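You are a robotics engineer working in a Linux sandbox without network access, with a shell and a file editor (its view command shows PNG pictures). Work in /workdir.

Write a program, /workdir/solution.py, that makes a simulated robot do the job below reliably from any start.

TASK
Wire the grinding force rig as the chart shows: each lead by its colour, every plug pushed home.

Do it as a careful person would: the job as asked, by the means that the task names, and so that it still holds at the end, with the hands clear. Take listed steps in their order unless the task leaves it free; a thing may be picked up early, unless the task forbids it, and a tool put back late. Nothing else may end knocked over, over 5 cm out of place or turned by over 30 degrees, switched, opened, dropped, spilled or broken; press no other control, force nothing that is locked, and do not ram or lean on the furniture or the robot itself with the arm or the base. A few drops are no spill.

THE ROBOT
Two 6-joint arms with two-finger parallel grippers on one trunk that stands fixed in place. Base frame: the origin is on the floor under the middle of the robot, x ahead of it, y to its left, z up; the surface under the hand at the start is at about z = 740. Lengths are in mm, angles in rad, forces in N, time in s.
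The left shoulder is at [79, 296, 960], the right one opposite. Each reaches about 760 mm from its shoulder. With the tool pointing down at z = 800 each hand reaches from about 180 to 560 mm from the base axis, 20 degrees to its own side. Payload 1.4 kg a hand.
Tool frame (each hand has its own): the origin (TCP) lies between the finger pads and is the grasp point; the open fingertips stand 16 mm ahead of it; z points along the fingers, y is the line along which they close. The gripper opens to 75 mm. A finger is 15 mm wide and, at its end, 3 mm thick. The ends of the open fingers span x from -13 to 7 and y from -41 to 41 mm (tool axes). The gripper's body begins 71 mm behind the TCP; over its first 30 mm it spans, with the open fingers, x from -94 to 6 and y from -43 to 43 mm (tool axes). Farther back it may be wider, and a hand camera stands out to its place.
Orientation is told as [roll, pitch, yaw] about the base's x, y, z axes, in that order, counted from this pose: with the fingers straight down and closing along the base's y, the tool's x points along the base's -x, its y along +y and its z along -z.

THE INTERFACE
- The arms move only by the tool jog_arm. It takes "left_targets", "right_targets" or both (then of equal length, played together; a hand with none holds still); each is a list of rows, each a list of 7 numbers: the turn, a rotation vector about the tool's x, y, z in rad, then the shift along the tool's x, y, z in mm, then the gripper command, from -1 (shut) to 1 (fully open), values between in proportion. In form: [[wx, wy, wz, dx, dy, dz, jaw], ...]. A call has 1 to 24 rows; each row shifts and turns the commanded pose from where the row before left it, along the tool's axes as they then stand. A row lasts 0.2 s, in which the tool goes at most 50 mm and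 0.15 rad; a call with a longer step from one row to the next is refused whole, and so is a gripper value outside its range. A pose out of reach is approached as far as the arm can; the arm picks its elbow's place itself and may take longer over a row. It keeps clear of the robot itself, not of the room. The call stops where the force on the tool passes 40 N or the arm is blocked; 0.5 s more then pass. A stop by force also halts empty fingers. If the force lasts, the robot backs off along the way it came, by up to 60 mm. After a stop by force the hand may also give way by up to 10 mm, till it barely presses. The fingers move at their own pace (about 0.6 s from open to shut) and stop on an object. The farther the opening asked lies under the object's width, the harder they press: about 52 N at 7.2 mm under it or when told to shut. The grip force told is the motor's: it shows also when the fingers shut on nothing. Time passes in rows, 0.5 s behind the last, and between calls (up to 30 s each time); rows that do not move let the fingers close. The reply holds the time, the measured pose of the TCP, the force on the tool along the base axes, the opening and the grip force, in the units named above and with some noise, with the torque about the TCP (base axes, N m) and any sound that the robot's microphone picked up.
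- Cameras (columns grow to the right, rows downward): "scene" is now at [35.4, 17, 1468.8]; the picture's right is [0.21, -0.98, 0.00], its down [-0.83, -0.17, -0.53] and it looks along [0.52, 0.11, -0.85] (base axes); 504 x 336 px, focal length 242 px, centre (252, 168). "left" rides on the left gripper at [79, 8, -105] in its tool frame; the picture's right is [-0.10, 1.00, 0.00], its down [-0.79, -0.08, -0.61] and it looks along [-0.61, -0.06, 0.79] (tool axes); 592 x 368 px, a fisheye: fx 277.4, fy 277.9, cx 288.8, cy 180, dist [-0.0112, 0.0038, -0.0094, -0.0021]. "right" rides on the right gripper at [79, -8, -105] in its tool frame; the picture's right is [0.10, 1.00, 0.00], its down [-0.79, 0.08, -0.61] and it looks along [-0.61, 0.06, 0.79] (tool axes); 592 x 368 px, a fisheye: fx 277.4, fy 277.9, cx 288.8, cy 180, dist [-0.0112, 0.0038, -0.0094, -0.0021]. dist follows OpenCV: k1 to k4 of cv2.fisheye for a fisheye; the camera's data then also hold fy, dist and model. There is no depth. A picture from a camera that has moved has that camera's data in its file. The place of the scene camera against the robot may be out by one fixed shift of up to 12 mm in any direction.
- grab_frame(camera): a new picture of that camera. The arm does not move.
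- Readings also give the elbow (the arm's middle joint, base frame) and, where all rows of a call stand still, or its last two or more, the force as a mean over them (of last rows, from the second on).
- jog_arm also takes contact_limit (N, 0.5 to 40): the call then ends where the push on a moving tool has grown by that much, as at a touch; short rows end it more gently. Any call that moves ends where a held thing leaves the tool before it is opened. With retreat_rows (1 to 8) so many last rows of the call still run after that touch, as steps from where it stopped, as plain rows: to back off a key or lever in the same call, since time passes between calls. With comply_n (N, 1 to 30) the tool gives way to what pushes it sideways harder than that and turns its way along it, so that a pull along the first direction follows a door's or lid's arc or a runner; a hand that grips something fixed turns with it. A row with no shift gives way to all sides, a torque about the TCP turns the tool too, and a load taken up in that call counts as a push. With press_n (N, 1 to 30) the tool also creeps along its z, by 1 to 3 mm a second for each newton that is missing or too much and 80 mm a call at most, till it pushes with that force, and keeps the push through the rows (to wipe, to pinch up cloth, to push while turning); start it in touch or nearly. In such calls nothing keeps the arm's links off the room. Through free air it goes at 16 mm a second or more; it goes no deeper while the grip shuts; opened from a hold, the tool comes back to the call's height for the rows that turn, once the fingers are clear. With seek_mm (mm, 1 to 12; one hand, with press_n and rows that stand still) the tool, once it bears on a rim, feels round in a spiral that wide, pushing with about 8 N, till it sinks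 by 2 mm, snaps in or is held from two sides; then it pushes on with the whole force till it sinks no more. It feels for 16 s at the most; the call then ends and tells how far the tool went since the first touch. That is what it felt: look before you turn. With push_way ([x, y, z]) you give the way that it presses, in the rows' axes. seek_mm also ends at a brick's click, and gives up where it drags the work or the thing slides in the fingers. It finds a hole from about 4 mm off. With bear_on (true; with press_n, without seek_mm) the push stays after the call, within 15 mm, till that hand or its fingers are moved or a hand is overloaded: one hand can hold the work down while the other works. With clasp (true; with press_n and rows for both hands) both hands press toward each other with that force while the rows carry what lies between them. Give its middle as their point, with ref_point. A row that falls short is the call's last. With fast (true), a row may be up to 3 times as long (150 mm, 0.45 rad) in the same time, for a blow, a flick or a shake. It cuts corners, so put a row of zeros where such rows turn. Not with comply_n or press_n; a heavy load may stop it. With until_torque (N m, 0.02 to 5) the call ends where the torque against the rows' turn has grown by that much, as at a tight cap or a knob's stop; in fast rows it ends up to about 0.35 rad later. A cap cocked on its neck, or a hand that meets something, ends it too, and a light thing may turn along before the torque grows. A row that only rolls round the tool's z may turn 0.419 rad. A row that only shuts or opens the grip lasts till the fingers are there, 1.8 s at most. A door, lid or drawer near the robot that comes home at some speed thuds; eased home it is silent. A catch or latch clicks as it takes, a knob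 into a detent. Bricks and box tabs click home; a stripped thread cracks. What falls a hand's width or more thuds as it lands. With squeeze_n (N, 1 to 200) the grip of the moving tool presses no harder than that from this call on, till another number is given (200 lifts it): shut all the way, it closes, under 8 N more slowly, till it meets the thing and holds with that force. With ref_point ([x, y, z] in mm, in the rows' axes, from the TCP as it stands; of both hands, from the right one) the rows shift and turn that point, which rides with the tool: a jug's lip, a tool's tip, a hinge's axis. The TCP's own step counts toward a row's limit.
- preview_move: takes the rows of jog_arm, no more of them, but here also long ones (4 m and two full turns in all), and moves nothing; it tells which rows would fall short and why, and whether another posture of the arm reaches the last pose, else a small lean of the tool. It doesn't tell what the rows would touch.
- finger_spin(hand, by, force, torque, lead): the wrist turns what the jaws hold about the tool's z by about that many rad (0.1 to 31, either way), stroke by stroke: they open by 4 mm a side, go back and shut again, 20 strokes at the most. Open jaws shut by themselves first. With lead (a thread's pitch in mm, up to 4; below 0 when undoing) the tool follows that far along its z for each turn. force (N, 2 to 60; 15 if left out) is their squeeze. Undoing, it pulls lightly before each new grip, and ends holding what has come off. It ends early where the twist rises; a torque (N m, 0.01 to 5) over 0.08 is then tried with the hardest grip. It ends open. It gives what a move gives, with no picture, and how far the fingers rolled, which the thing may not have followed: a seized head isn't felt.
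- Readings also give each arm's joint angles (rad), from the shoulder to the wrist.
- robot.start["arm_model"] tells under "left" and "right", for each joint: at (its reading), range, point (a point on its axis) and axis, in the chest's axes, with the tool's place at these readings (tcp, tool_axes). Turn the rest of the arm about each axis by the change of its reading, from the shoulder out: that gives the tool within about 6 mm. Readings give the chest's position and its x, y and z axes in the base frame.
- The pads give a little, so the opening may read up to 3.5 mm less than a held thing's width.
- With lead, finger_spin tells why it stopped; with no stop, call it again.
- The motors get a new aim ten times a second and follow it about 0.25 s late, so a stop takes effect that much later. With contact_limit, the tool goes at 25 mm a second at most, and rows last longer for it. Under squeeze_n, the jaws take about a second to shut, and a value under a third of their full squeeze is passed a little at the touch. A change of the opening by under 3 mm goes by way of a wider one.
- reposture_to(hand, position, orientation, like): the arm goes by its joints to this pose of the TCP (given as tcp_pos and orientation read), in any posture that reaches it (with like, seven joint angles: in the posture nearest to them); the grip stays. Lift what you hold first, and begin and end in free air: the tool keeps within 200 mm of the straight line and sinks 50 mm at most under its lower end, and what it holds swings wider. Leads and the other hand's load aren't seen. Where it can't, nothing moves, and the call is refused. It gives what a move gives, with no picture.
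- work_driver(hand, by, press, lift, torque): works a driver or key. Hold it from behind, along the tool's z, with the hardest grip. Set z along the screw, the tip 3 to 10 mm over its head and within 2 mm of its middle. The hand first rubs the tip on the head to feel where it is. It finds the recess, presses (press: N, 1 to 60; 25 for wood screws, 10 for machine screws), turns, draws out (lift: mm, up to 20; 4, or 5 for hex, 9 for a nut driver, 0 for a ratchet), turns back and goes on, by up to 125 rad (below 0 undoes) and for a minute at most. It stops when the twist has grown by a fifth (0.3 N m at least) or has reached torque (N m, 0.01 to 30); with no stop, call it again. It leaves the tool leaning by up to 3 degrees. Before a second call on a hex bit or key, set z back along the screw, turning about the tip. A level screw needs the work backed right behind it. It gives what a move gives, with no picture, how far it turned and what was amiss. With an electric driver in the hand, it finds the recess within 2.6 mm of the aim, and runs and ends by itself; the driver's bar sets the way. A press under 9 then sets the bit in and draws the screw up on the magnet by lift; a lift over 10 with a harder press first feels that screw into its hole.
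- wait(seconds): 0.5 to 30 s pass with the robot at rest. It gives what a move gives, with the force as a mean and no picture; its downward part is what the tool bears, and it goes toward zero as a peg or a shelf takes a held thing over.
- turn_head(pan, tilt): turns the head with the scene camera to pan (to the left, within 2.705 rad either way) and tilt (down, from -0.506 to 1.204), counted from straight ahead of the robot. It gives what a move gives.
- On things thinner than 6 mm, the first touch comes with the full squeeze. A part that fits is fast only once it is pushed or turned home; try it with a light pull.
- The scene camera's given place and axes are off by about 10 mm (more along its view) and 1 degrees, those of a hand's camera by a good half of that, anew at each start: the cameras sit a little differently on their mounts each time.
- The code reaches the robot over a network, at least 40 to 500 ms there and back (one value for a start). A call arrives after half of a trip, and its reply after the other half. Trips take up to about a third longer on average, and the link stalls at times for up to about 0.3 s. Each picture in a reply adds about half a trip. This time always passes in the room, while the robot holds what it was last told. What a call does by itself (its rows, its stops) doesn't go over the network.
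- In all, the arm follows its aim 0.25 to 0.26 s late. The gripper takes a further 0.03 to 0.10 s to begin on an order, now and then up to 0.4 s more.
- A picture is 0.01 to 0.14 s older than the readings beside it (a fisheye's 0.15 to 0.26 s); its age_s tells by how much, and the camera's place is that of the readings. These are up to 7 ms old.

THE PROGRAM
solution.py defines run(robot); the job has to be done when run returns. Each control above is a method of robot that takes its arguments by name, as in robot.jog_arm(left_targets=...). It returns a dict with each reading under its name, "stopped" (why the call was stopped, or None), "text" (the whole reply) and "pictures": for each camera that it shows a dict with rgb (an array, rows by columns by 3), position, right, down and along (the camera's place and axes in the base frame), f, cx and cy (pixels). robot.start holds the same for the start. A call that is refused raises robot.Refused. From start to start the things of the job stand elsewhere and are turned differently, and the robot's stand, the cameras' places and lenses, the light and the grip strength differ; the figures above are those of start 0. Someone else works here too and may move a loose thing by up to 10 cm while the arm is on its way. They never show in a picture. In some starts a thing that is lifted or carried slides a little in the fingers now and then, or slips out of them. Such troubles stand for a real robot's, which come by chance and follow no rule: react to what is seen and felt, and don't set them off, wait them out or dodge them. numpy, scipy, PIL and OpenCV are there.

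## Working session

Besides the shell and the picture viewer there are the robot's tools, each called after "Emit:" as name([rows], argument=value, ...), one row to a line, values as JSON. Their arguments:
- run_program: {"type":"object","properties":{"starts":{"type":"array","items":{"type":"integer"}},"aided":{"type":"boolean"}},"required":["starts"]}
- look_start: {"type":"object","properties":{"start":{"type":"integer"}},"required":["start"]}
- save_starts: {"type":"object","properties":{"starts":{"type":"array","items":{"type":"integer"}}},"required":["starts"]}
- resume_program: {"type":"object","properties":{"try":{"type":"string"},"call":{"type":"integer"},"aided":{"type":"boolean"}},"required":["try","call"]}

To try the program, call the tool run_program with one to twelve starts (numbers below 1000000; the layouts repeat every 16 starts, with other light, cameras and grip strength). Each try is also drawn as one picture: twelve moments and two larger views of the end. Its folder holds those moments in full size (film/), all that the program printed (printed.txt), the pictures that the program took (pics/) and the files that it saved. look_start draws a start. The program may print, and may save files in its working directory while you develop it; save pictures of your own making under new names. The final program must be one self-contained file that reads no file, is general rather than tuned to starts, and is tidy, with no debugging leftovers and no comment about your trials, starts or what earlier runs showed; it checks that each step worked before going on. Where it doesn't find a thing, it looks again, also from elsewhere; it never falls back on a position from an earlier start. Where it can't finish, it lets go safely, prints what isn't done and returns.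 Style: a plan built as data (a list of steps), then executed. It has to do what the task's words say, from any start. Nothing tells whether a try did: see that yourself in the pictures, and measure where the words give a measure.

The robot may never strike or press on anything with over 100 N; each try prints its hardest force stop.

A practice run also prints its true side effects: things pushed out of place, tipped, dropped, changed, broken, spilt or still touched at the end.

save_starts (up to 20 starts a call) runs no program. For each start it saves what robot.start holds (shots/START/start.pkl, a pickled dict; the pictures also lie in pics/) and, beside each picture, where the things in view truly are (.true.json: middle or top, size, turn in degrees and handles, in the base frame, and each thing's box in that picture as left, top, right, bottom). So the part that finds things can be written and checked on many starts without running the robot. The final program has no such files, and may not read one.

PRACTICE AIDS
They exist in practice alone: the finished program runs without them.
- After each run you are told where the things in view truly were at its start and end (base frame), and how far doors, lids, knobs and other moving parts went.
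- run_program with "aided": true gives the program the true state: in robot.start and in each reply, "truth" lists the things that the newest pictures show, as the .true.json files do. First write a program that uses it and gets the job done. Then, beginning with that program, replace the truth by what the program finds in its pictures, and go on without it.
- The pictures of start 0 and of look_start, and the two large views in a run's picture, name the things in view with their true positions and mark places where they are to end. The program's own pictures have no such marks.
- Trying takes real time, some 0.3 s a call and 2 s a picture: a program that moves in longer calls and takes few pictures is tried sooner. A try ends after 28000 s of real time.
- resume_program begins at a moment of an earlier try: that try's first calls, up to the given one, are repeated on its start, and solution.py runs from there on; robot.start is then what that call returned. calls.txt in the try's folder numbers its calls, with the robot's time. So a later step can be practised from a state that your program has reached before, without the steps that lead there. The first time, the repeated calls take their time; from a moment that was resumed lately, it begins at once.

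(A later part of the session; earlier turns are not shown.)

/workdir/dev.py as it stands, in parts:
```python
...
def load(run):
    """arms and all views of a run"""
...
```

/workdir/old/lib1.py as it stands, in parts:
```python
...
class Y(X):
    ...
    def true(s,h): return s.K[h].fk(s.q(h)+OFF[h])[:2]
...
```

Emit:
run_program(starts=[135,136,137,138,139,140,141,142,143,144,145,146])

```text
start 135: the program ran to its end; ended at 637 s after 508 calls; force stops 0; side effects: none; picture: runs/064_start135/film.png
truly, at the start (base frame, mm): red lead middle [463.0, 225.0, 742.0]; red plug middle [470.0, 430.0, 746.0], turned -2.0 degrees; red plug middle [455.0, 20.0, 746.0], turned -2.0 degrees; green lead middle [421.0, 200.0, 742.0]; green plug middle [421.0, 405.0, 746.0], turned 0.0 degrees; green plug middle [421.0, -5.0, 746.0], turned 0.0 degrees; blue lead middle [373.0, 102.0, 742.0]; blue plug middle [384.0, 306.0, 746.0], turned -3.0 degrees; blue plug middle [363.0, -103.0, 746.0], turned -3.0 degrees; white lead middle [485.0, -306.0, 742.0]; white plug middle [470.0, -162.0, 746.0], turned 6.0 degrees; white plug middle [500.0, -450.0, 746.0], turned 6.0 degrees; yellow lead middle [434.0, -244.0, 742.0]; yellow plug middle [424.0, -99.0, 746.0], turned 4.0 degrees; yellow plug middle [444.0, -388.0, 746.0], turned 4.0 degrees; logger middle [575.0, -179.0, 782.0], turned -91.0 degrees
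truly, at the end (base frame, mm): red lead middle [409.0, 164.0, 759.0]; red plug middle [486.0, 297.0, 780.0], turned -84.0 degrees; red plug middle [512.0, 58.0, 780.0], turned 96.0 degrees; green lead middle [412.0, 118.0, 760.0]; green plug middle [489.0, 252.0, 780.0], turned -84.0 degrees; green plug middle [516.0, 14.0, 780.0], turned 94.0 degrees; blue lead middle [395.0, 132.0, 759.0]; blue plug middle [492.0, 207.0, 780.0], turned -83.0 degrees; blue plug middle [508.0, 103.0, 779.0], turned 99.0 degrees; white lead middle [434.0, -114.0, 770.0]; white plug middle [521.0, -56.0, 780.0], turned -78.0 degrees; white plug middle [500.0, -143.0, 780.0], turned 87.0 degrees; yellow lead middle [422.0, -271.0, 768.0]; yellow plug middle [499.0, -212.0, 780.0], turned -91.0 degrees; yellow plug middle [500.0, -317.0, 779.0], turned 80.0 degrees

start 136: the program ran to its end; ended at 618 s after 454 calls; force stops 0; side effects: none; picture: runs/064_start136/film.png
truly, at the start (base frame, mm): red lead middle [425.0, 214.0, 742.0]; red plug middle [432.0, 419.0, 746.0], turned -2.0 degrees; red plug middle [417.0, 10.0, 746.0], turned -2.0 degrees; green lead middle [389.0, 137.0, 742.0]; green plug middle [381.0, 341.0, 746.0], turned 2.0 degrees; green plug middle [397.0, -68.0, 746.0], turned 2.0 degrees; blue lead middle [310.0, 71.0, 742.0]; blue plug middle [308.0, 276.0, 746.0], turned 1.0 degrees; blue plug middle [312.0, -134.0, 746.0], turned 0.0 degrees; white lead middle [431.0, -297.0, 742.0]; white plug middle [425.0, -152.0, 746.0], turned 2.0 degrees; white plug middle [436.0, -442.0, 746.0], turned 2.0 degrees; yellow lead middle [339.0, -280.0, 742.0]; yellow plug middle [367.0, -138.0, 746.0], turned -11.0 degrees; yellow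 plug middle [310.0, -422.0, 746.0], turned -11.0 degrees; logger middle [556.0, -230.0, 782.0], turned -87.0 degrees
truly, at the end (base frame, mm): red lead middle [372.0, 140.0, 758.0]; red plug middle [439.0, 283.0, 780.0], turned -75.0 degrees; red plug middle [481.0, 31.0, 780.0], turned 92.0 degrees; green lead middle [376.0, 95.0, 760.0]; green plug middle [449.0, 239.0, 779.0], turned -73.0 degrees; green plug middle [480.0, -14.0, 780.0], turned 90.0 degrees; blue lead middle [366.0, 110.0, 760.0]; blue plug middle [458.0, 195.0, 780.0], turned -76.0 degrees; blue plug middle [482.0, 75.0, 780.0], turned 91.0 degrees; white lead middle [402.0, -152.0, 771.0]; white plug middle [478.0, -84.0, 780.0], turned -90.0 degrees; white plug middle [479.0, -198.0, 781.0], turned 88.0 degrees; yellow lead middle [422.0, -354.0, 768.0]; yellow plug middle [482.0, -268.0, 780.0], turned -85.0 degrees; yellow plug middle [502.0, -406.0, 779.0], turned 102.0 degrees

start 137: the program ran to its end; ended at 891 s after 553 calls; force stops 0; side effects: none; picture: runs/064_start137/film.png
truly, at the start (base frame, mm): red lead middle [440.0, 238.0, 742.0]; red plug middle [429.0, 442.0, 746.0], turned 3.0 degrees; red plug middle [450.0, 33.0, 746.0], turned 3.0 degrees; green lead middle [289.0, 149.0, 742.0]; green plug middle [263.0, 352.0, 746.0], turned 7.0 degrees; green plug middle [314.0, -54.0, 746.0], turned 7.0 degrees; blue lead middle [348.0, 265.0, 742.0]; blue plug middle [305.0, 466.0, 746.0], turned 12.0 degrees; blue plug middle [390.0, 65.0, 746.0], turned 12.0 degrees; white lead middle [422.0, -195.0, 742.0]; white plug middle [413.0, -51.0, 746.0], turned 4.0 degrees; white plug middle [432.0, -339.0, 746.0], turned 4.0 degrees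; yellow lead middle [403.0, -282.0, 742.0]; yellow plug middle [361.0, -143.0, 746.0], turned 17.0 degrees; yellow plug middle [444.0, -420.0, 746.0], turned 16.0 degrees; logger middle [520.0, -135.0, 782.0], turned -92.0 degrees
truly, at the end (base frame, mm): red lead middle [393.0, 248.0, 761.0]; red plug middle [507.0, 367.0, 779.0], turned -68.0 degrees; red plug middle [463.0, 135.0, 780.0], turned 90.0 degrees; green lead middle [399.0, 199.0, 768.0]; green plug middle [522.0, 324.0, 780.0], turned -70.0 degrees; green plug middle [462.0, 90.0, 780.0], turned 91.0 degrees; blue lead middle [394.0, 230.0, 761.0]; blue plug middle [536.0, 282.0, 780.0], turned -69.0 degrees; blue plug middle [463.0, 180.0, 779.0], turned 93.0 degrees; white lead middle [377.0, -45.0, 769.0]; white plug middle [462.0, 19.0, 780.0], turned -84.0 degrees; white plug middle [445.0, -98.0, 780.0], turned 87.0 degrees; yellow lead middle [383.0, -246.0, 771.0]; yellow plug middle [443.0, -168.0, 781.0], turned -95.0 degrees; yellow plug middle [468.0, -307.0, 780.0], turned 81.0 degrees

start 138: the program ran to its end; ended at 734 s after 528 calls; force stops 0; side effects: none; picture: runs/064_start138/film.png
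truly, at the start (base frame, mm): red lead middle [448.0, 226.0, 744.0]; red plug middle [448.0, 432.0, 746.0], turned -6.0 degrees; red plug middle [457.0, 21.0, 746.0], turned 0.0 degrees; green lead middle [454.0, 316.0, 742.0]; green plug middle [495.0, 516.0, 746.0], turned -10.0 degrees; green plug middle [423.0, 115.0, 746.0], turned -10.0 degrees; blue lead middle [295.0, 154.0, 742.0]; blue plug middle [296.0, 358.0, 746.0], turned 1.0 degrees; blue plug middle [262.0, -49.0, 746.0], turned -17.0 degrees; white lead middle [354.0, -152.0, 742.0]; white plug middle [350.0, -7.0, 746.0], turned 2.0 degrees; white plug middle [357.0, -297.0, 746.0], turned 1.0 degrees; yellow lead middle [303.0, -80.0, 742.0]; yellow plug middle [304.0, 65.0, 746.0], turned 0.0 degrees; yellow plug middle [302.0, -224.0, 746.0], turned 0.0 degrees; logger middle [620.0, -148.0, 782.0], turned -89.0 degrees
truly, at the end (base frame, mm): red lead middle [433.0, 238.0, 759.0]; red plug middle [535.0, 371.0, 779.0], turned -84.0 degrees; red plug middle [496.0, 106.0, 779.0], turned 97.0 degrees; green lead middle [436.0, 204.0, 758.0]; green plug middle [536.0, 326.0, 780.0], turned -85.0 degrees; green plug middle [498.0, 62.0, 779.0], turned 96.0 degrees; blue lead middle [410.0, 210.0, 760.0]; blue plug middle [537.0, 281.0, 780.0], turned -87.0 degrees; blue plug middle [493.0, 151.0, 780.0], turned 94.0 degrees; white lead middle [449.0, -83.0, 770.0]; white plug middle [502.0, -9.0, 780.0], turned -86.0 degrees; white plug middle [544.0, -115.0, 780.0], turned 93.0 degrees; yellow lead middle [467.0, -244.0, 768.0]; yellow plug middle [546.0, -185.0, 780.0], turned -85.0 degrees; yellow plug middle [547.0, -290.0, 779.0], turned 96.0 degrees

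start 139: the program ran to its end; ended at 594 s after 456 calls; force stops 0; side effects: none; picture: runs/064_start139/film.png
truly, at the start (base frame, mm): red lead middle [488.0, 279.0, 742.0]; red plug middle [504.0, 483.0, 746.0], turned -5.0 degrees; red plug middle [472.0, 75.0, 746.0], turned -5.0 degrees; green lead middle [380.0, 244.0, 742.0]; green plug middle [432.0, 442.0, 746.0], turned -15.0 degrees; green plug middle [346.0, 45.0, 746.0], turned -3.0 degrees; blue lead middle [322.0, 171.0, 742.0]; blue plug middle [319.0, 376.0, 746.0], turned 1.0 degrees; blue plug middle [325.0, -34.0, 746.0], turned 1.0 degrees; white lead middle [473.0, -140.0, 742.0]; white plug middle [457.0, 4.0, 746.0], turned 6.0 degrees; white plug middle [489.0, -284.0, 746.0], turned 6.0 degrees; yellow lead middle [336.0, -178.0, 742.0]; yellow plug middle [375.0, -38.0, 746.0], turned -16.0 degrees; yellow plug middle [296.0, -317.0, 746.0], turned -16.0 degrees; amplifier middle [604.0, 87.0, 782.0], turned -81.0 degrees
truly, at the end (base frame, mm): red lead middle [420.0, 219.0, 758.0]; red plug middle [517.0, 359.0, 780.0], turned -69.0 degrees; red plug middle [494.0, 105.0, 780.0], turned 100.0 degrees; green lead middle [427.0, 174.0, 762.0]; green plug middle [528.0, 315.0, 780.0], turned -74.0 degrees; green plug middle [501.0, 61.0, 780.0], turned 100.0 degrees; blue lead middle [409.0, 195.0, 761.0]; blue plug middle [539.0, 272.0, 780.0], turned -75.0 degrees; blue plug middle [488.0, 150.0, 780.0], turned 98.0 degrees; white lead middle [443.0, -75.0, 770.0]; white plug middle [512.0, -8.0, 779.0], turned -78.0 degrees; white plug middle [527.0, -102.0, 780.0], turned 83.0 degrees; yellow lead middle [453.0, -239.0, 769.0]; yellow plug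 middle [518.0, -172.0, 779.0], turned -92.0 degrees; yellow plug middle [539.0, -295.0, 780.0], turned 86.0 degrees

start 140: the program ran to its end; ended at 626 s after 505 calls; force stops 0; side effects: none; picture: runs/064_start140/film.png
truly, at the start (base frame, mm): red lead middle [482.0, 223.0, 742.0]; red plug middle [501.0, 427.0, 746.0], turned -5.0 degrees; red plug middle [464.0, 19.0, 746.0], turned -5.0 degrees; green lead middle [399.0, 138.0, 742.0]; green plug middle [326.0, 325.0, 746.0], turned 24.0 degrees; green plug middle [435.0, -63.0, 746.0], turned 6.0 degrees; blue lead middle [394.0, 247.0, 744.0]; blue plug middle [400.0, 450.0, 746.0], turned -4.0 degrees; blue plug middle [376.0, 43.0, 746.0], turned -8.0 degrees; white lead middle [472.0, -335.0, 742.0]; white plug middle [460.0, -191.0, 746.0], turned 5.0 degrees; white plug middle [484.0, -479.0, 746.0], turned 5.0 degrees; yellow lead middle [334.0, -269.0, 742.0]; yellow plug middle [321.0, -124.0, 746.0], turned 5.0 degrees; yellow plug middle [346.0, -413.0, 746.0], turned 5.0 degrees; force plate middle [595.0, 225.0, 789.0], turned -74.0 degrees
truly, at the end (base frame, mm): red lead middle [408.0, 119.0, 759.0]; red plug middle [515.0, 248.0, 780.0], turned -72.0 degrees; red plug middle [485.0, 17.0, 780.0], turned 95.0 degrees; green lead middle [415.0, 76.0, 767.0]; green plug middle [528.0, 205.0, 780.0], turned -73.0 degrees; green plug middle [488.0, -28.0, 780.0], turned 93.0 degrees; blue lead middle [405.0, 104.0, 761.0]; blue plug middle [541.0, 162.0, 780.0], turned -74.0 degrees; blue plug middle [481.0, 62.0, 780.0], turned -87.0 degrees; white lead middle [428.0, -172.0, 770.0]; white plug middle [493.0, -98.0, 780.0], turned -86.0 degrees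; white plug middle [513.0, -209.0, 780.0], turned 94.0 degrees; yellow lead middle [444.0, -330.0, 766.0]; yellow plug middle [517.0, -278.0, 779.0], turned -82.0 degrees; yellow plug middle [529.0, -377.0, 780.0], turned 72.0 degrees

start 141: the program ran to its end; ended at 619 s after 529 calls; force stops 0; side effects: none; picture: runs/064_start141/film.png
truly, at the start (base frame, mm): red lead middle [439.0, 369.0, 742.0]; red plug middle [445.0, 574.0, 746.0], turned -2.0 degrees; red plug middle [433.0, 165.0, 746.0], turned -2.0 degrees; green lead middle [337.0, 218.0, 742.0]; green plug middle [381.0, 417.0, 746.0], turned -12.0 degrees; green plug middle [293.0, 18.0, 746.0], turned -12.0 degrees; blue lead middle [236.0, 218.0, 742.0]; blue plug middle [242.0, 423.0, 746.0], turned -1.0 degrees; blue plug middle [231.0, 13.0, 746.0], turned -2.0 degrees; white lead middle [394.0, -63.0, 742.0]; white plug middle [407.0, 81.0, 746.0], turned -5.0 degrees; white plug middle [382.0, -207.0, 746.0], turned -5.0 degrees; yellow lead middle [316.0, -102.0, 742.0]; yellow plug middle [357.0, 37.0, 746.0], turned -16.0 degrees; yellow plug middle [276.0, -241.0, 746.0], turned -16.0 degrees; amplifier middle [558.0, 145.0, 782.0], turned -92.0 degrees
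truly, at the end (base frame, mm): red lead middle [364.0, 273.0, 758.0]; red plug middle [467.0, 398.0, 780.0], turned -60.0 degrees; red plug middle [454.0, 185.0, 780.0], turned 91.0 degrees; green lead middle [375.0, 232.0, 762.0]; green plug middle [488.0, 359.0, 780.0], turned -61.0 degrees; green plug middle [452.0, 140.0, 780.0], turned 91.0 degrees; blue lead middle [378.0, 266.0, 763.0]; blue plug middle [509.0, 319.0, 780.0], turned -64.0 degrees; blue plug middle [456.0, 229.0, 780.0], turned 90.0 degrees; white lead middle [395.0, -5.0, 770.0]; white plug middle [450.0, 69.0, 780.0], turned -92.0 degrees; white plug middle [487.0, -43.0, 780.0], turned 95.0 degrees; yellow lead middle [445.0, -190.0, 767.0]; yellow plug middle [490.0, -113.0, 780.0], turned -86.0 degrees; yellow plug middle [542.0, -230.0, 780.0], turned 79.0 degrees; worn cup wheel middle [376.0, -890.0, 760.0], turned -90.0 degrees

start 142: the program ran to its end; ended at 782 s after 539 calls; force stops 0; side effects: none; picture: runs/064_start142/film.png
truly, at the start (base frame, mm): red lead middle [465.0, 372.0, 742.0]; red plug middle [473.0, 576.0, 746.0], turned -2.0 degrees; red plug middle [457.0, 167.0, 746.0], turned -2.0 degrees; green lead middle [483.0, 296.0, 742.0]; green plug middle [503.0, 500.0, 746.0], turned -6.0 degrees; green plug middle [463.0, 93.0, 746.0], turned -6.0 degrees; blue lead middle [393.0, 287.0, 742.0]; blue plug middle [380.0, 492.0, 746.0], turned 4.0 degrees; blue plug middle [406.0, 83.0, 746.0], turned 4.0 degrees; white lead middle [470.0, -188.0, 742.0]; white plug middle [482.0, -44.0, 746.0], turned -4.0 degrees; white plug middle [459.0, -333.0, 746.0], turned -5.0 degrees; yellow lead middle [445.0, -119.0, 742.0];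 yellow plug middle [462.0, 25.0, 746.0], turned -6.0 degrees; yellow plug middle [429.0, -263.0, 746.0], turned -6.0 degrees; force plate middle [597.0, 388.0, 789.0], turned -98.0 degrees
truly, at the end (base frame, mm): red lead middle [433.0, 312.0, 757.0]; red plug middle [533.0, 441.0, 779.0], turned -92.0 degrees; red plug middle [495.0, 179.0, 780.0], turned 95.0 degrees; green lead middle [429.0, 264.0, 760.0]; green plug middle [527.0, 397.0, 779.0], turned -92.0 degrees; green plug middle [497.0, 134.0, 780.0], turned 95.0 degrees; blue lead middle [402.0, 284.0, 759.0]; blue plug middle [521.0, 352.0, 779.0], turned -91.0 degrees; blue plug middle [493.0, 224.0, 779.0], turned 98.0 degrees; white lead middle [422.0, -3.0, 771.0]; white plug middle [499.0, 64.0, 780.0], turned -87.0 degrees; white plug middle [501.0, -50.0, 780.0], turned 90.0 degrees; yellow lead middle [421.0, -197.0, 768.0]; yellow plug middle [497.0, -120.0, 780.0], turned -89.0 degrees; yellow plug middle [490.0, -261.0, 779.0], turned 93.0 degrees
connect white: the white plug is not seen where it was

start 143: the program ran to its end; ended at 643 s after 479 calls; force stops 0; side effects: none; picture: runs/064_start143/film.png
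truly, at the start (base frame, mm): red lead middle [414.0, 251.0, 742.0]; red plug middle [408.0, 456.0, 746.0], turned 2.0 degrees; red plug middle [420.0, 47.0, 746.0], turned 2.0 degrees; green lead middle [298.0, 135.0, 744.0]; green plug middle [255.0, 326.0, 747.0], turned 23.0 degrees; green plug middle [305.0, -67.0, 746.0], turned 4.0 degrees; blue lead middle [307.0, 298.0, 742.0]; blue plug middle [342.0, 497.0, 746.0], turned -9.0 degrees; blue plug middle [254.0, 101.0, 746.0], turned -12.0 degrees; white lead middle [299.0, -100.0, 742.0]; white plug middle [318.0, 42.0, 746.0], turned -10.0 degrees; white plug middle [266.0, -242.0, 746.0], turned -10.0 degrees; yellow lead middle [359.0, -178.0, 742.0]; yellow plug middle [403.0, -40.0, 746.0], turned -18.0 degrees; yellow plug middle [316.0, -316.0, 746.0], turned -18.0 degrees; force plate middle [581.0, 323.0, 789.0], turned -72.0 degrees
truly, at the end (base frame, mm): red lead middle [385.0, 224.0, 758.0]; red plug middle [500.0, 344.0, 780.0], turned -69.0 degrees; red plug middle [460.0, 130.0, 780.0], turned 93.0 degrees; green lead middle [392.0, 183.0, 762.0]; green plug middle [514.0, 301.0, 780.0], turned -72.0 degrees; green plug middle [461.0, 85.0, 780.0], turned 93.0 degrees; blue lead middle [389.0, 215.0, 762.0]; blue plug middle [528.0, 258.0, 780.0], turned -74.0 degrees; blue plug middle [459.0, 175.0, 780.0], turned 92.0 degrees; white lead middle [377.0, -43.0, 770.0]; white plug middle [462.0, 15.0, 780.0], turned -88.0 degrees; white plug middle [450.0, -88.0, 780.0], turned 85.0 degrees; yellow lead middle [380.0, -240.0, 769.0]; yellow plug middle [444.0, -158.0, 780.0], turned -93.0 degrees; yellow plug middle [457.0, -305.0, 779.0], turned 101.0 degrees

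start 144: the program ran to its end; ended at 672 s after 489 calls; force stops 0; side effects: none; picture: runs/064_start144/film.png
truly, at the start (base frame, mm): red lead middle [459.0, 341.0, 742.0]; red plug middle [459.0, 546.0, 746.0], turned 0.0 degrees; red plug middle [459.0, 136.0, 746.0], turned 0.0 degrees; green lead middle [328.0, 187.0, 742.0]; green plug middle [307.0, 390.0, 746.0], turned 4.0 degrees; green plug middle [345.0, -16.0, 746.0], turned 6.0 degrees; blue lead middle [339.0, 290.0, 744.0]; blue plug middle [382.0, 482.0, 746.0], turned 0.0 degrees; blue plug middle [305.0, 99.0, 746.0], turned 6.0 degrees; white lead middle [439.0, -79.0, 750.0]; white plug middle [423.0, 65.0, 746.0], turned 6.0 degrees; white plug middle [454.0, -223.0, 747.0], turned 5.0 degrees; yellow lead middle [452.0, -172.0, 742.0]; yellow plug middle [447.0, -27.0, 746.0], turned 2.0 degrees; yellow plug middle [458.0, -317.0, 746.0], turned 2.0 degrees; force plate middle [609.0, 384.0, 789.0], turned -95.0 degrees
truly, at the end (base frame, mm): red lead middle [434.0, 309.0, 758.0]; red plug middle [543.0, 436.0, 780.0], turned -92.0 degrees; red plug middle [485.0, 171.0, 779.0], turned 98.0 degrees; green lead middle [430.0, 259.0, 768.0]; green plug middle [539.0, 391.0, 779.0], turned -90.0 degrees; green plug middle [488.0, 126.0, 779.0], turned 101.0 degrees; blue lead middle [404.0, 280.0, 758.0]; blue plug middle [534.0, 346.0, 780.0], turned -92.0 degrees; blue plug middle [482.0, 215.0, 780.0], turned 97.0 degrees; white lead middle [409.0, -2.0, 779.0]; white plug middle [493.0, 56.0, 780.0], turned -86.0 degrees; white plug middle [480.0, -50.0, 780.0], turned -85.0 degrees; yellow lead middle [412.0, -189.0, 769.0]; yellow plug middle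 [486.0, -119.0, 780.0], turned -83.0 degrees; yellow plug middle [491.0, -246.0, 780.0], turned 77.0 degrees

start 145: the program ran to its end; ended at 578 s after 471 calls; force stops 0; side effects: none; picture: runs/064_start145/film.png
truly, at the start (base frame, mm): red lead middle [427.0, 315.0, 742.0]; red plug middle [432.0, 519.0, 746.0], turned -1.0 degrees; red plug middle [422.0, 110.0, 746.0], turned -1.0 degrees; green lead middle [379.0, 282.0, 742.0]; green plug middle [395.0, 486.0, 746.0], turned -4.0 degrees; green plug middle [364.0, 77.0, 746.0], turned -4.0 degrees; blue lead middle [292.0, 309.0, 742.0]; blue plug middle [285.0, 514.0, 746.0], turned 2.0 degrees; blue plug middle [299.0, 104.0, 746.0], turned 2.0 degrees; white lead middle [438.0, -154.0, 742.0]; white plug middle [418.0, -11.0, 746.0], turned 8.0 degrees; white plug middle [459.0, -298.0, 746.0], turned 8.0 degrees; yellow lead middle [345.0, -163.0, 742.0]; yellow plug middle [335.0, -19.0, 746.0], turned 4.0 degrees; yellow plug middle [355.0, -307.0, 746.0], turned 4.0 degrees; force plate middle [579.0, 374.0, 789.0], turned -110.0 degrees
truly, at the end (base frame, mm): red lead middle [420.0, 321.0, 759.0]; red plug middle [528.0, 440.0, 780.0], turned -109.0 degrees; red plug middle [468.0, 178.0, 780.0], turned 82.0 degrees; green lead middle [407.0, 277.0, 762.0]; green plug middle [513.0, 398.0, 780.0], turned -110.0 degrees; green plug middle [461.0, 133.0, 780.0], turned 83.0 degrees; blue lead middle [382.0, 299.0, 760.0]; blue plug middle [498.0, 356.0, 780.0], turned -108.0 degrees; blue plug middle [474.0, 221.0, 780.0], turned 83.0 degrees; white lead middle [380.0, -2.0, 770.0]; white plug middle [450.0, 63.0, 780.0], turned -98.0 degrees;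 white plug middle [461.0, -50.0, 780.0], turned 90.0 degrees; yellow lead middle [408.0, -194.0, 766.0]; yellow plug middle [461.0, -120.0, 779.0], turned -87.0 degrees; yellow plug middle [501.0, -240.0, 779.0], turned 83.0 degrees; worn cup wheel middle [376.0, -890.0, 760.0], turned -90.0 degrees

start 146: the program ran to its end; ended at 656 s after 492 calls; force stops 0; side effects: none; picture: runs/064_start146/film.png
truly, at the start (base frame, mm): red lead middle [485.0, 125.0, 742.0]; red plug middle [510.0, 328.0, 746.0], turned -7.0 degrees; red plug middle [460.0, -78.0, 746.0], turned -7.0 degrees; green lead middle [432.0, 111.0, 742.0]; green plug middle [443.0, 316.0, 746.0], turned -3.0 degrees; green plug middle [421.0, -93.0, 746.0], turned -3.0 degrees; blue lead middle [348.0, 86.0, 742.0]; blue plug middle [326.0, 289.0, 746.0], turned 6.0 degrees; blue plug middle [369.0, -118.0, 746.0], turned 6.0 degrees; white lead middle [505.0, -380.0, 742.0]; white plug middle [537.0, -239.0, 746.0], turned -13.0 degrees; white plug middle [472.0, -521.0, 746.0], turned -13.0 degrees; yellow lead middle [399.0, -392.0, 742.0]; yellow plug middle [416.0, -248.0, 746.0], turned -7.0 degrees; yellow plug middle [381.0, -536.0, 746.0], turned -7.0 degrees; logger middle [644.0, -274.0, 782.0], turned -85.0 degrees
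truly, at the end (base frame, mm): red lead middle [422.0, 72.0, 760.0]; red plug middle [513.0, 202.0, 780.0], turned -80.0 degrees; red plug middle [520.0, -30.0, 780.0], turned 91.0 degrees; green lead middle [426.0, 28.0, 760.0]; green plug middle [520.0, 157.0, 780.0], turned -77.0 degrees; green plug middle [520.0, -75.0, 780.0], turned 92.0 degrees; blue lead middle [417.0, 45.0, 760.0]; blue plug middle [528.0, 113.0, 780.0], turned -77.0 degrees; blue plug middle [520.0, 15.0, 780.0], turned 91.0 degrees; white lead middle [470.0, -218.0, 769.0]; white plug middle [519.0, -145.0, 780.0], turned -87.0 degrees; white plug middle [566.0, -246.0, 780.0], turned 94.0 degrees; yellow lead middle [475.0, -390.0, 770.0]; yellow plug middle [572.0, -315.0, 780.0], turned -85.0 degrees; yellow plug middle [518.0, -450.0, 779.0], turned 105.0 degrees
```

View /workdir/runs/064_start141/film.png

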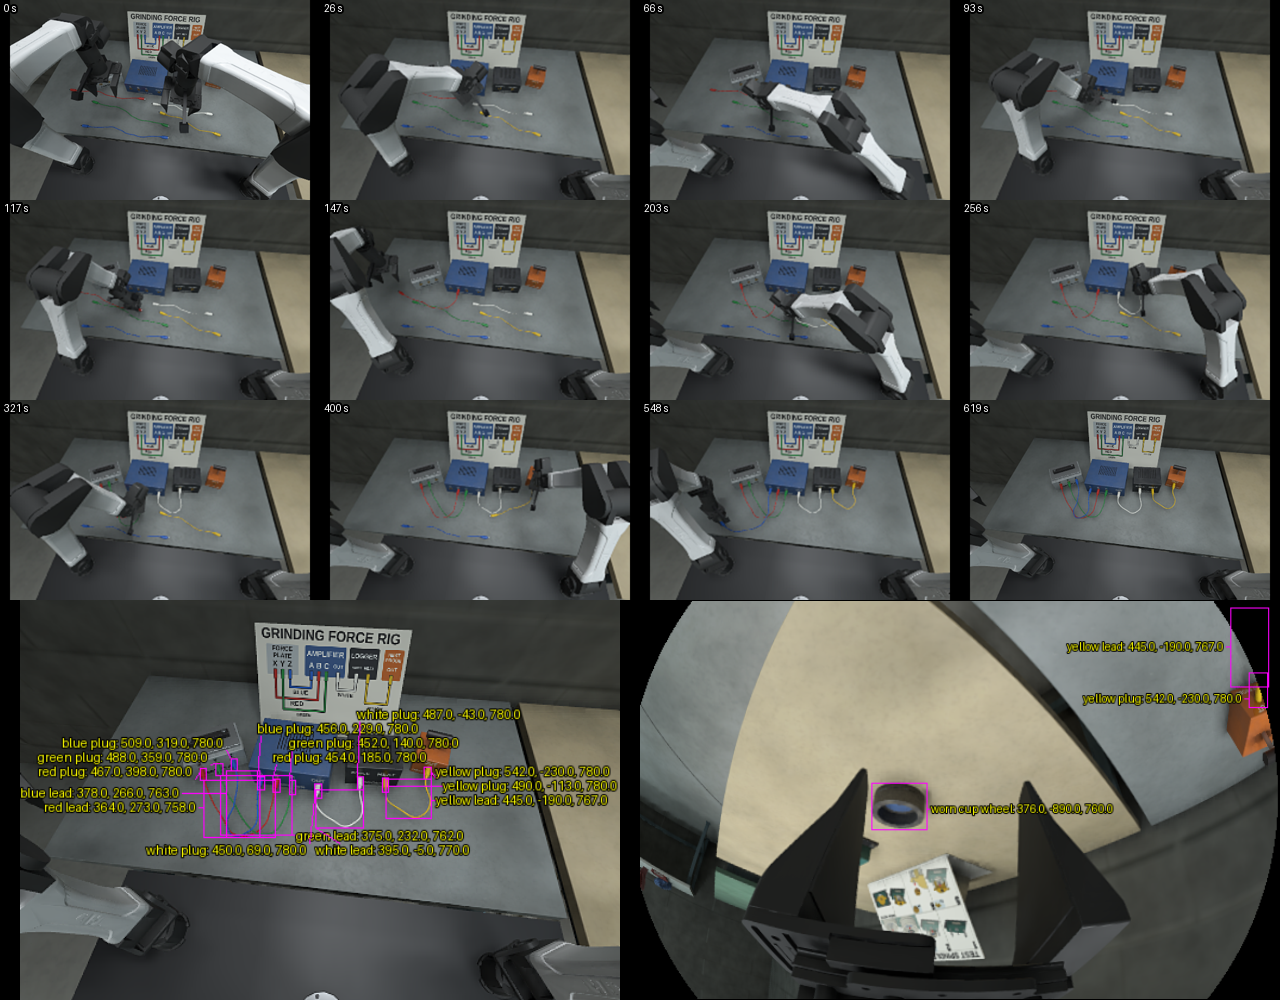

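```bash
cd /workdir && ls -d runs/*start4 runs/*start20 runs/*start36 runs/*start52 runs/*start68 runs/*start84 2>/dev/null; ls old shots/4/pics; python3 - <<'E'
import json,glob
T={}
for f in glob.glob('/workdir/shots/4/pics/*.true.json'):
    for t in json.load(open(f))['things']: T[(t['name'],tuple(t['centre']))]=t
for t in T.values(): print({k:v for k,v in t.items() if k not in('box',)})
E
```

```text
runs/016_start4
runs/018_start4
runs/021_start4
runs/027_start4
runs/032_start36
runs/036_start4
runs/037_start4
runs/038_start4
runs/039_start4
runs/041_start52
runs/041_start68
runs/042_start36
runs/042_start4
runs/042_start52
runs/042_start68
runs/043_start4
runs/044_start4
runs/045_start36
runs/045_start4
runs/046_start4
runs/047_start4
runs/048_start4
runs/049_start4
runs/050_start4
runs/051_start4
runs/052_start4
runs/053_start4
runs/054_start4
runs/055_start4
runs/056_start4
runs/057_start20
runs/058_start84
old:
b0.py
c0.py
d0.py
e.py
e_lift.py
e_peel.py
e_peel_pn.py
e_push.py
k0.py
lib0.py
lib1.py
t.py
t2.py

shots/4/pics:
000_left.json
000_left.png
000_left.true.json
000_right.json
000_right.png
000_right.true.json
000_scene.json
000_scene.png
000_scene.true.json
{'name': 'red lead', 'centre': [523.0, 335.0, 742.0], 'corners': [[560.0, 514.0, 746.0], [486.0, 157.0, 746.0], [486.0, 157.0, 746.0], [560.0, 514.0, 746.0]], 'top_z': 746.0}
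{'name': 'red plug', 'centre': [565.0, 536.0, 746.0], 'size': [14.0, 14.0, 50.0], 'yaw': -11.0, 'tilt': 90, 'foot_top_z': [737.0, 756.0]}
{'name': 'red plug', 'centre': [481.0, 135.0, 746.0], 'size': [14.0, 14.0, 50.0], 'yaw': -12.0, 'tilt': 90, 'foot_top_z': [737.0, 756.0]}
{'name': 'green lead', 'centre': [419.0, 265.0, 742.0], 'corners': [[420.0, 447.0, 746.0], [418.0, 83.0, 746.0], [418.0, 83.0, 746.0], [420.0, 447.0, 746.0]], 'top_z': 746.0}
{'name': 'green plug', 'centre': [420.0, 469.0, 746.0], 'size': [14.0, 14.0, 50.0], 'yaw': 0.0, 'tilt': 90, 'foot_top_z': [737.0, 756.0]}
{'name': 'green plug', 'centre': [418.0, 60.0, 746.0], 'size': [14.0, 14.0, 50.0], 'yaw': 0.0, 'tilt': 90, 'foot_top_z': [737.0, 756.0]}
{'name': 'blue lead', 'centre': [354.0, 337.0, 742.0], 'corners': [[388.0, 516.0, 746.0], [319.0, 158.0, 746.0], [319.0, 158.0, 746.0], [388.0, 516.0, 746.0]], 'top_z': 746.0}
{'name': 'blue plug', 'centre': [392.0, 538.0, 746.0], 'size': [14.0, 14.0, 50.0], 'yaw': -11.0, 'tilt': 90, 'foot_top_z': [737.0, 756.0]}
{'name': 'blue plug', 'centre': [315.0, 136.0, 746.0], 'size': [14.0, 14.0, 50.0], 'yaw': -11.0, 'tilt': 90, 'foot_top_z': [737.0, 756.0]}
{'name': 'white lead', 'centre': [350.0, -122.0, 742.0], 'corners': [[344.0, -1.0, 746.0], [344.0, -1.0, 746.0], [357.0, -244.0, 746.0], [357.0, -244.0, 746.0]], 'top_z': 746.0}
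{'name': 'white plug', 'centre': [343.0, 22.0, 746.0], 'size': [14.0, 14.0, 50.0], 'yaw': 3.0, 'tilt': 90, 'foot_top_z': [737.0, 756.0]}
{'name': 'white plug', 'centre': [358.0, -267.0, 746.0], 'size': [14.0, 14.0, 50.0], 'yaw': 3.0, 'tilt': 90, 'foot_top_z': [737.0, 756.0]}
{'name': 'yellow lead', 'centre': [385.0, -54.0, 742.0], 'corners': [[376.0, 67.0, 746.0], [376.0, 67.0, 746.0], [393.0, -176.0, 746.0], [393.0, -176.0, 746.0]], 'top_z': 746.0}
{'name': 'yellow plug', 'centre': [375.0, 90.0, 746.0], 'size': [14.0, 14.0, 50.0], 'yaw': 4.0, 'tilt': 90, 'foot_top_z': [737.0, 756.0]}
{'name': 'yellow plug', 'centre': [394.0, -199.0, 746.0], 'size': [14.0, 14.0, 50.0], 'yaw': 4.0, 'tilt': 90, 'foot_top_z': [737.0, 756.0]}
{'name': 'logger', 'centre': [576.0, -83.0, 782.0], 'size': [150.0, 120.0, 85.0], 'yaw': -87.0, 'tilt': 0, 'foot_top_z': [740.0, 825.0]}
```

View /workdir/runs/058_start84/film.png

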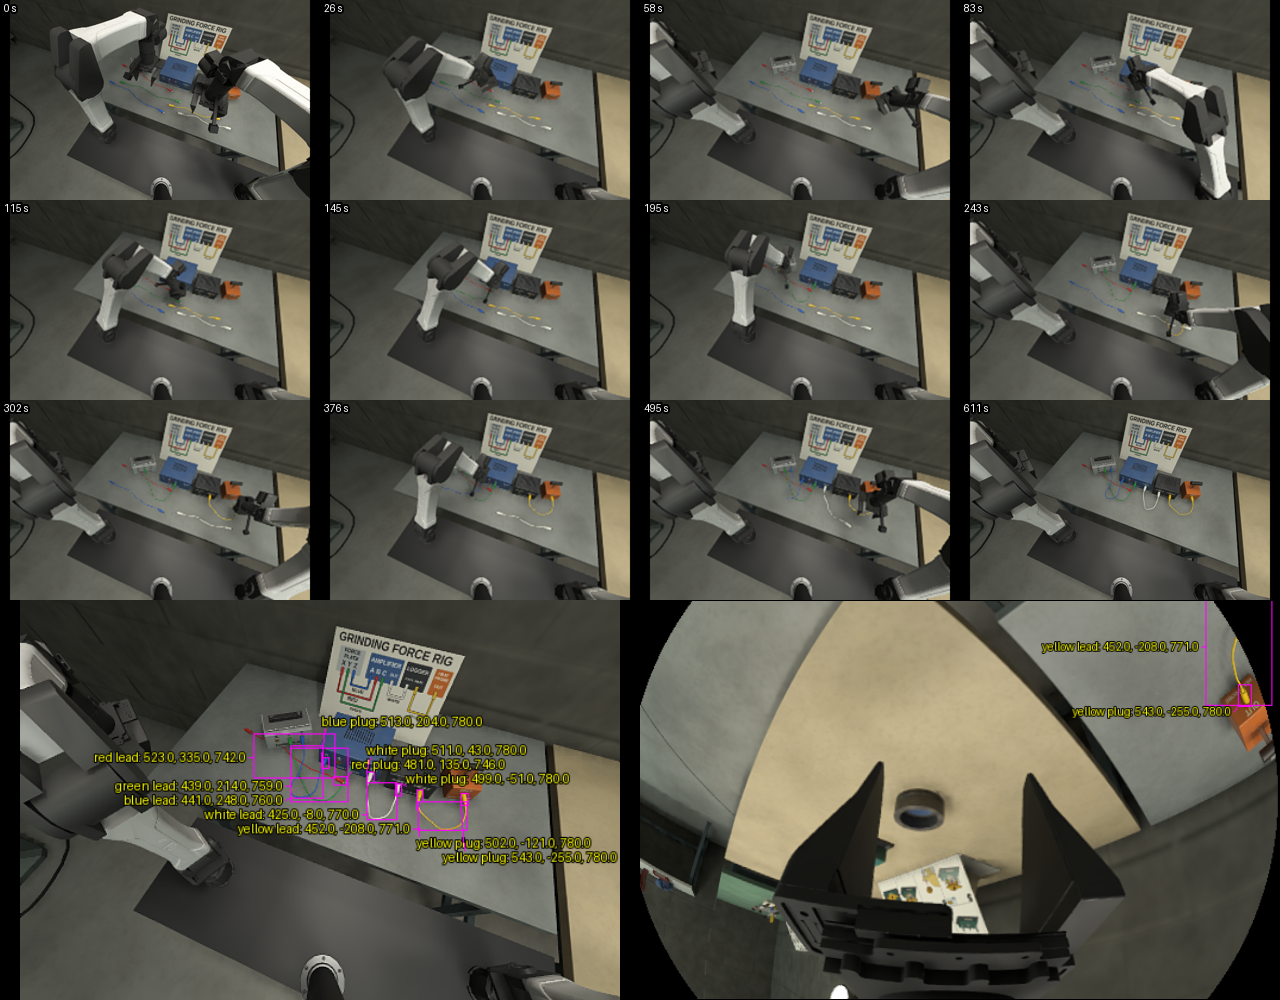

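```bash
cd /workdir && for r in 043_start4 044_start4 045_start4 046_start4 047_start4 048_start4 049_start4 050_start4 051_start4 052_start4 053_start4 054_start4 055_start4 056_start4; do echo "== $r"; ls runs/$r | tr '\n' ' '; echo; head -c 600 runs/$r/printed.txt; done; wc -l old/e_*
```

```text
== 043_start4
calls.txt extra.pkl film film.png log.pkl pics printed.txt solution.py trace.txt 
== 044_start4
calls.txt extra.pkl film film.png log.pkl pics printed.txt solution.py trace.txt 
== 045_start4
calls.txt extra.pkl film film.png log.pkl pics printed.txt solution.py trace.txt 
== 046_start4
calls.txt extra.pkl film film.png log.pkl pics printed.txt solution.py trace.txt 
== 047_start4
calls.txt extra.pkl film film.png log.pkl pics printed.txt solution.py trace.txt 
Traceback (most recent call last):
  File "solution.py", line 1741, in run
    try: _exp(robot)
         ~~~~^^^^^^^
  File "solution.py", line 1715, in _exp
    job.travel(arm,grasp_pose(plug.centre,grasp,45))
    ~~~~~~~~~~^^^^^^^^^^^^^^^^^^^^^^^^^^^^^^^^^^^^^^
  File "solution.py", line 1055, in travel
    raise Trouble(f"no clear way for the {arm.side} arm")
<run_path>.Trouble: no clear way for the left arm
== 048_start4
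calls.txt extra.pkl film film.png log.pkl pics printed.txt solution.py trace.txt 
== 049_start4
calls.txt extra.pkl film film.png log.pkl pics printed.txt solution.py trace.txt 
== 050_start4
calls.txt extra.pkl film film.png log.pkl pics printed.txt solution.py trace.txt 
== 051_start4
calls.txt extra.pkl film film.png log.pkl pics printed.txt solution.py trace.txt 
== 052_start4
calls.txt extra.pkl film film.png log.pkl pics printed.txt solution.py trace.txt 
== 053_start4
pics 
== 054_start4
calls.txt extra.pkl film film.png log.pkl pics printed.txt solution.py trace.txt 
== 055_start4
calls.txt extra.pkl film film.png log.pkl pics printed.txt solution.py trace.txt 
Traceback (most recent call last):
  File "solution.py", line 1745, in run
    try: _exp(robot)
         ~~~~^^^^^^^
  File "solution.py", line 1715, in _exp
    job.close_on(arm,spot,grasp,20); print('width',arm.width); arm.look()
    ~~~~~~~~~~~~^^^^^^^^^^^^^^^^^^^
  File "solution.py", line 1317, in close_on
    for opening, gaps in [(grasp.opening, (4, 1))] + [(width + 5, (1,))] * (grasp.roll != 0):
                                                     ~~~~~~~~~~~~~~~~~~~~^~~~~~~~~~~~~~~~~~~
TypeError: can't multiply sequence by non-int of type 'numpy.bool'
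== 056_start4
calls.txt extra.pkl film film.png log.pkl pics printed.txt solution.py trace.txt 
  48 old/e_lift.py
  36 old/e_peel.py
  64 old/e_peel_pn.py
  36 old/e_push.py
 184 totalhead: cannot open 'runs/053_start4/printed.txt' for reading: No such file or directory
```

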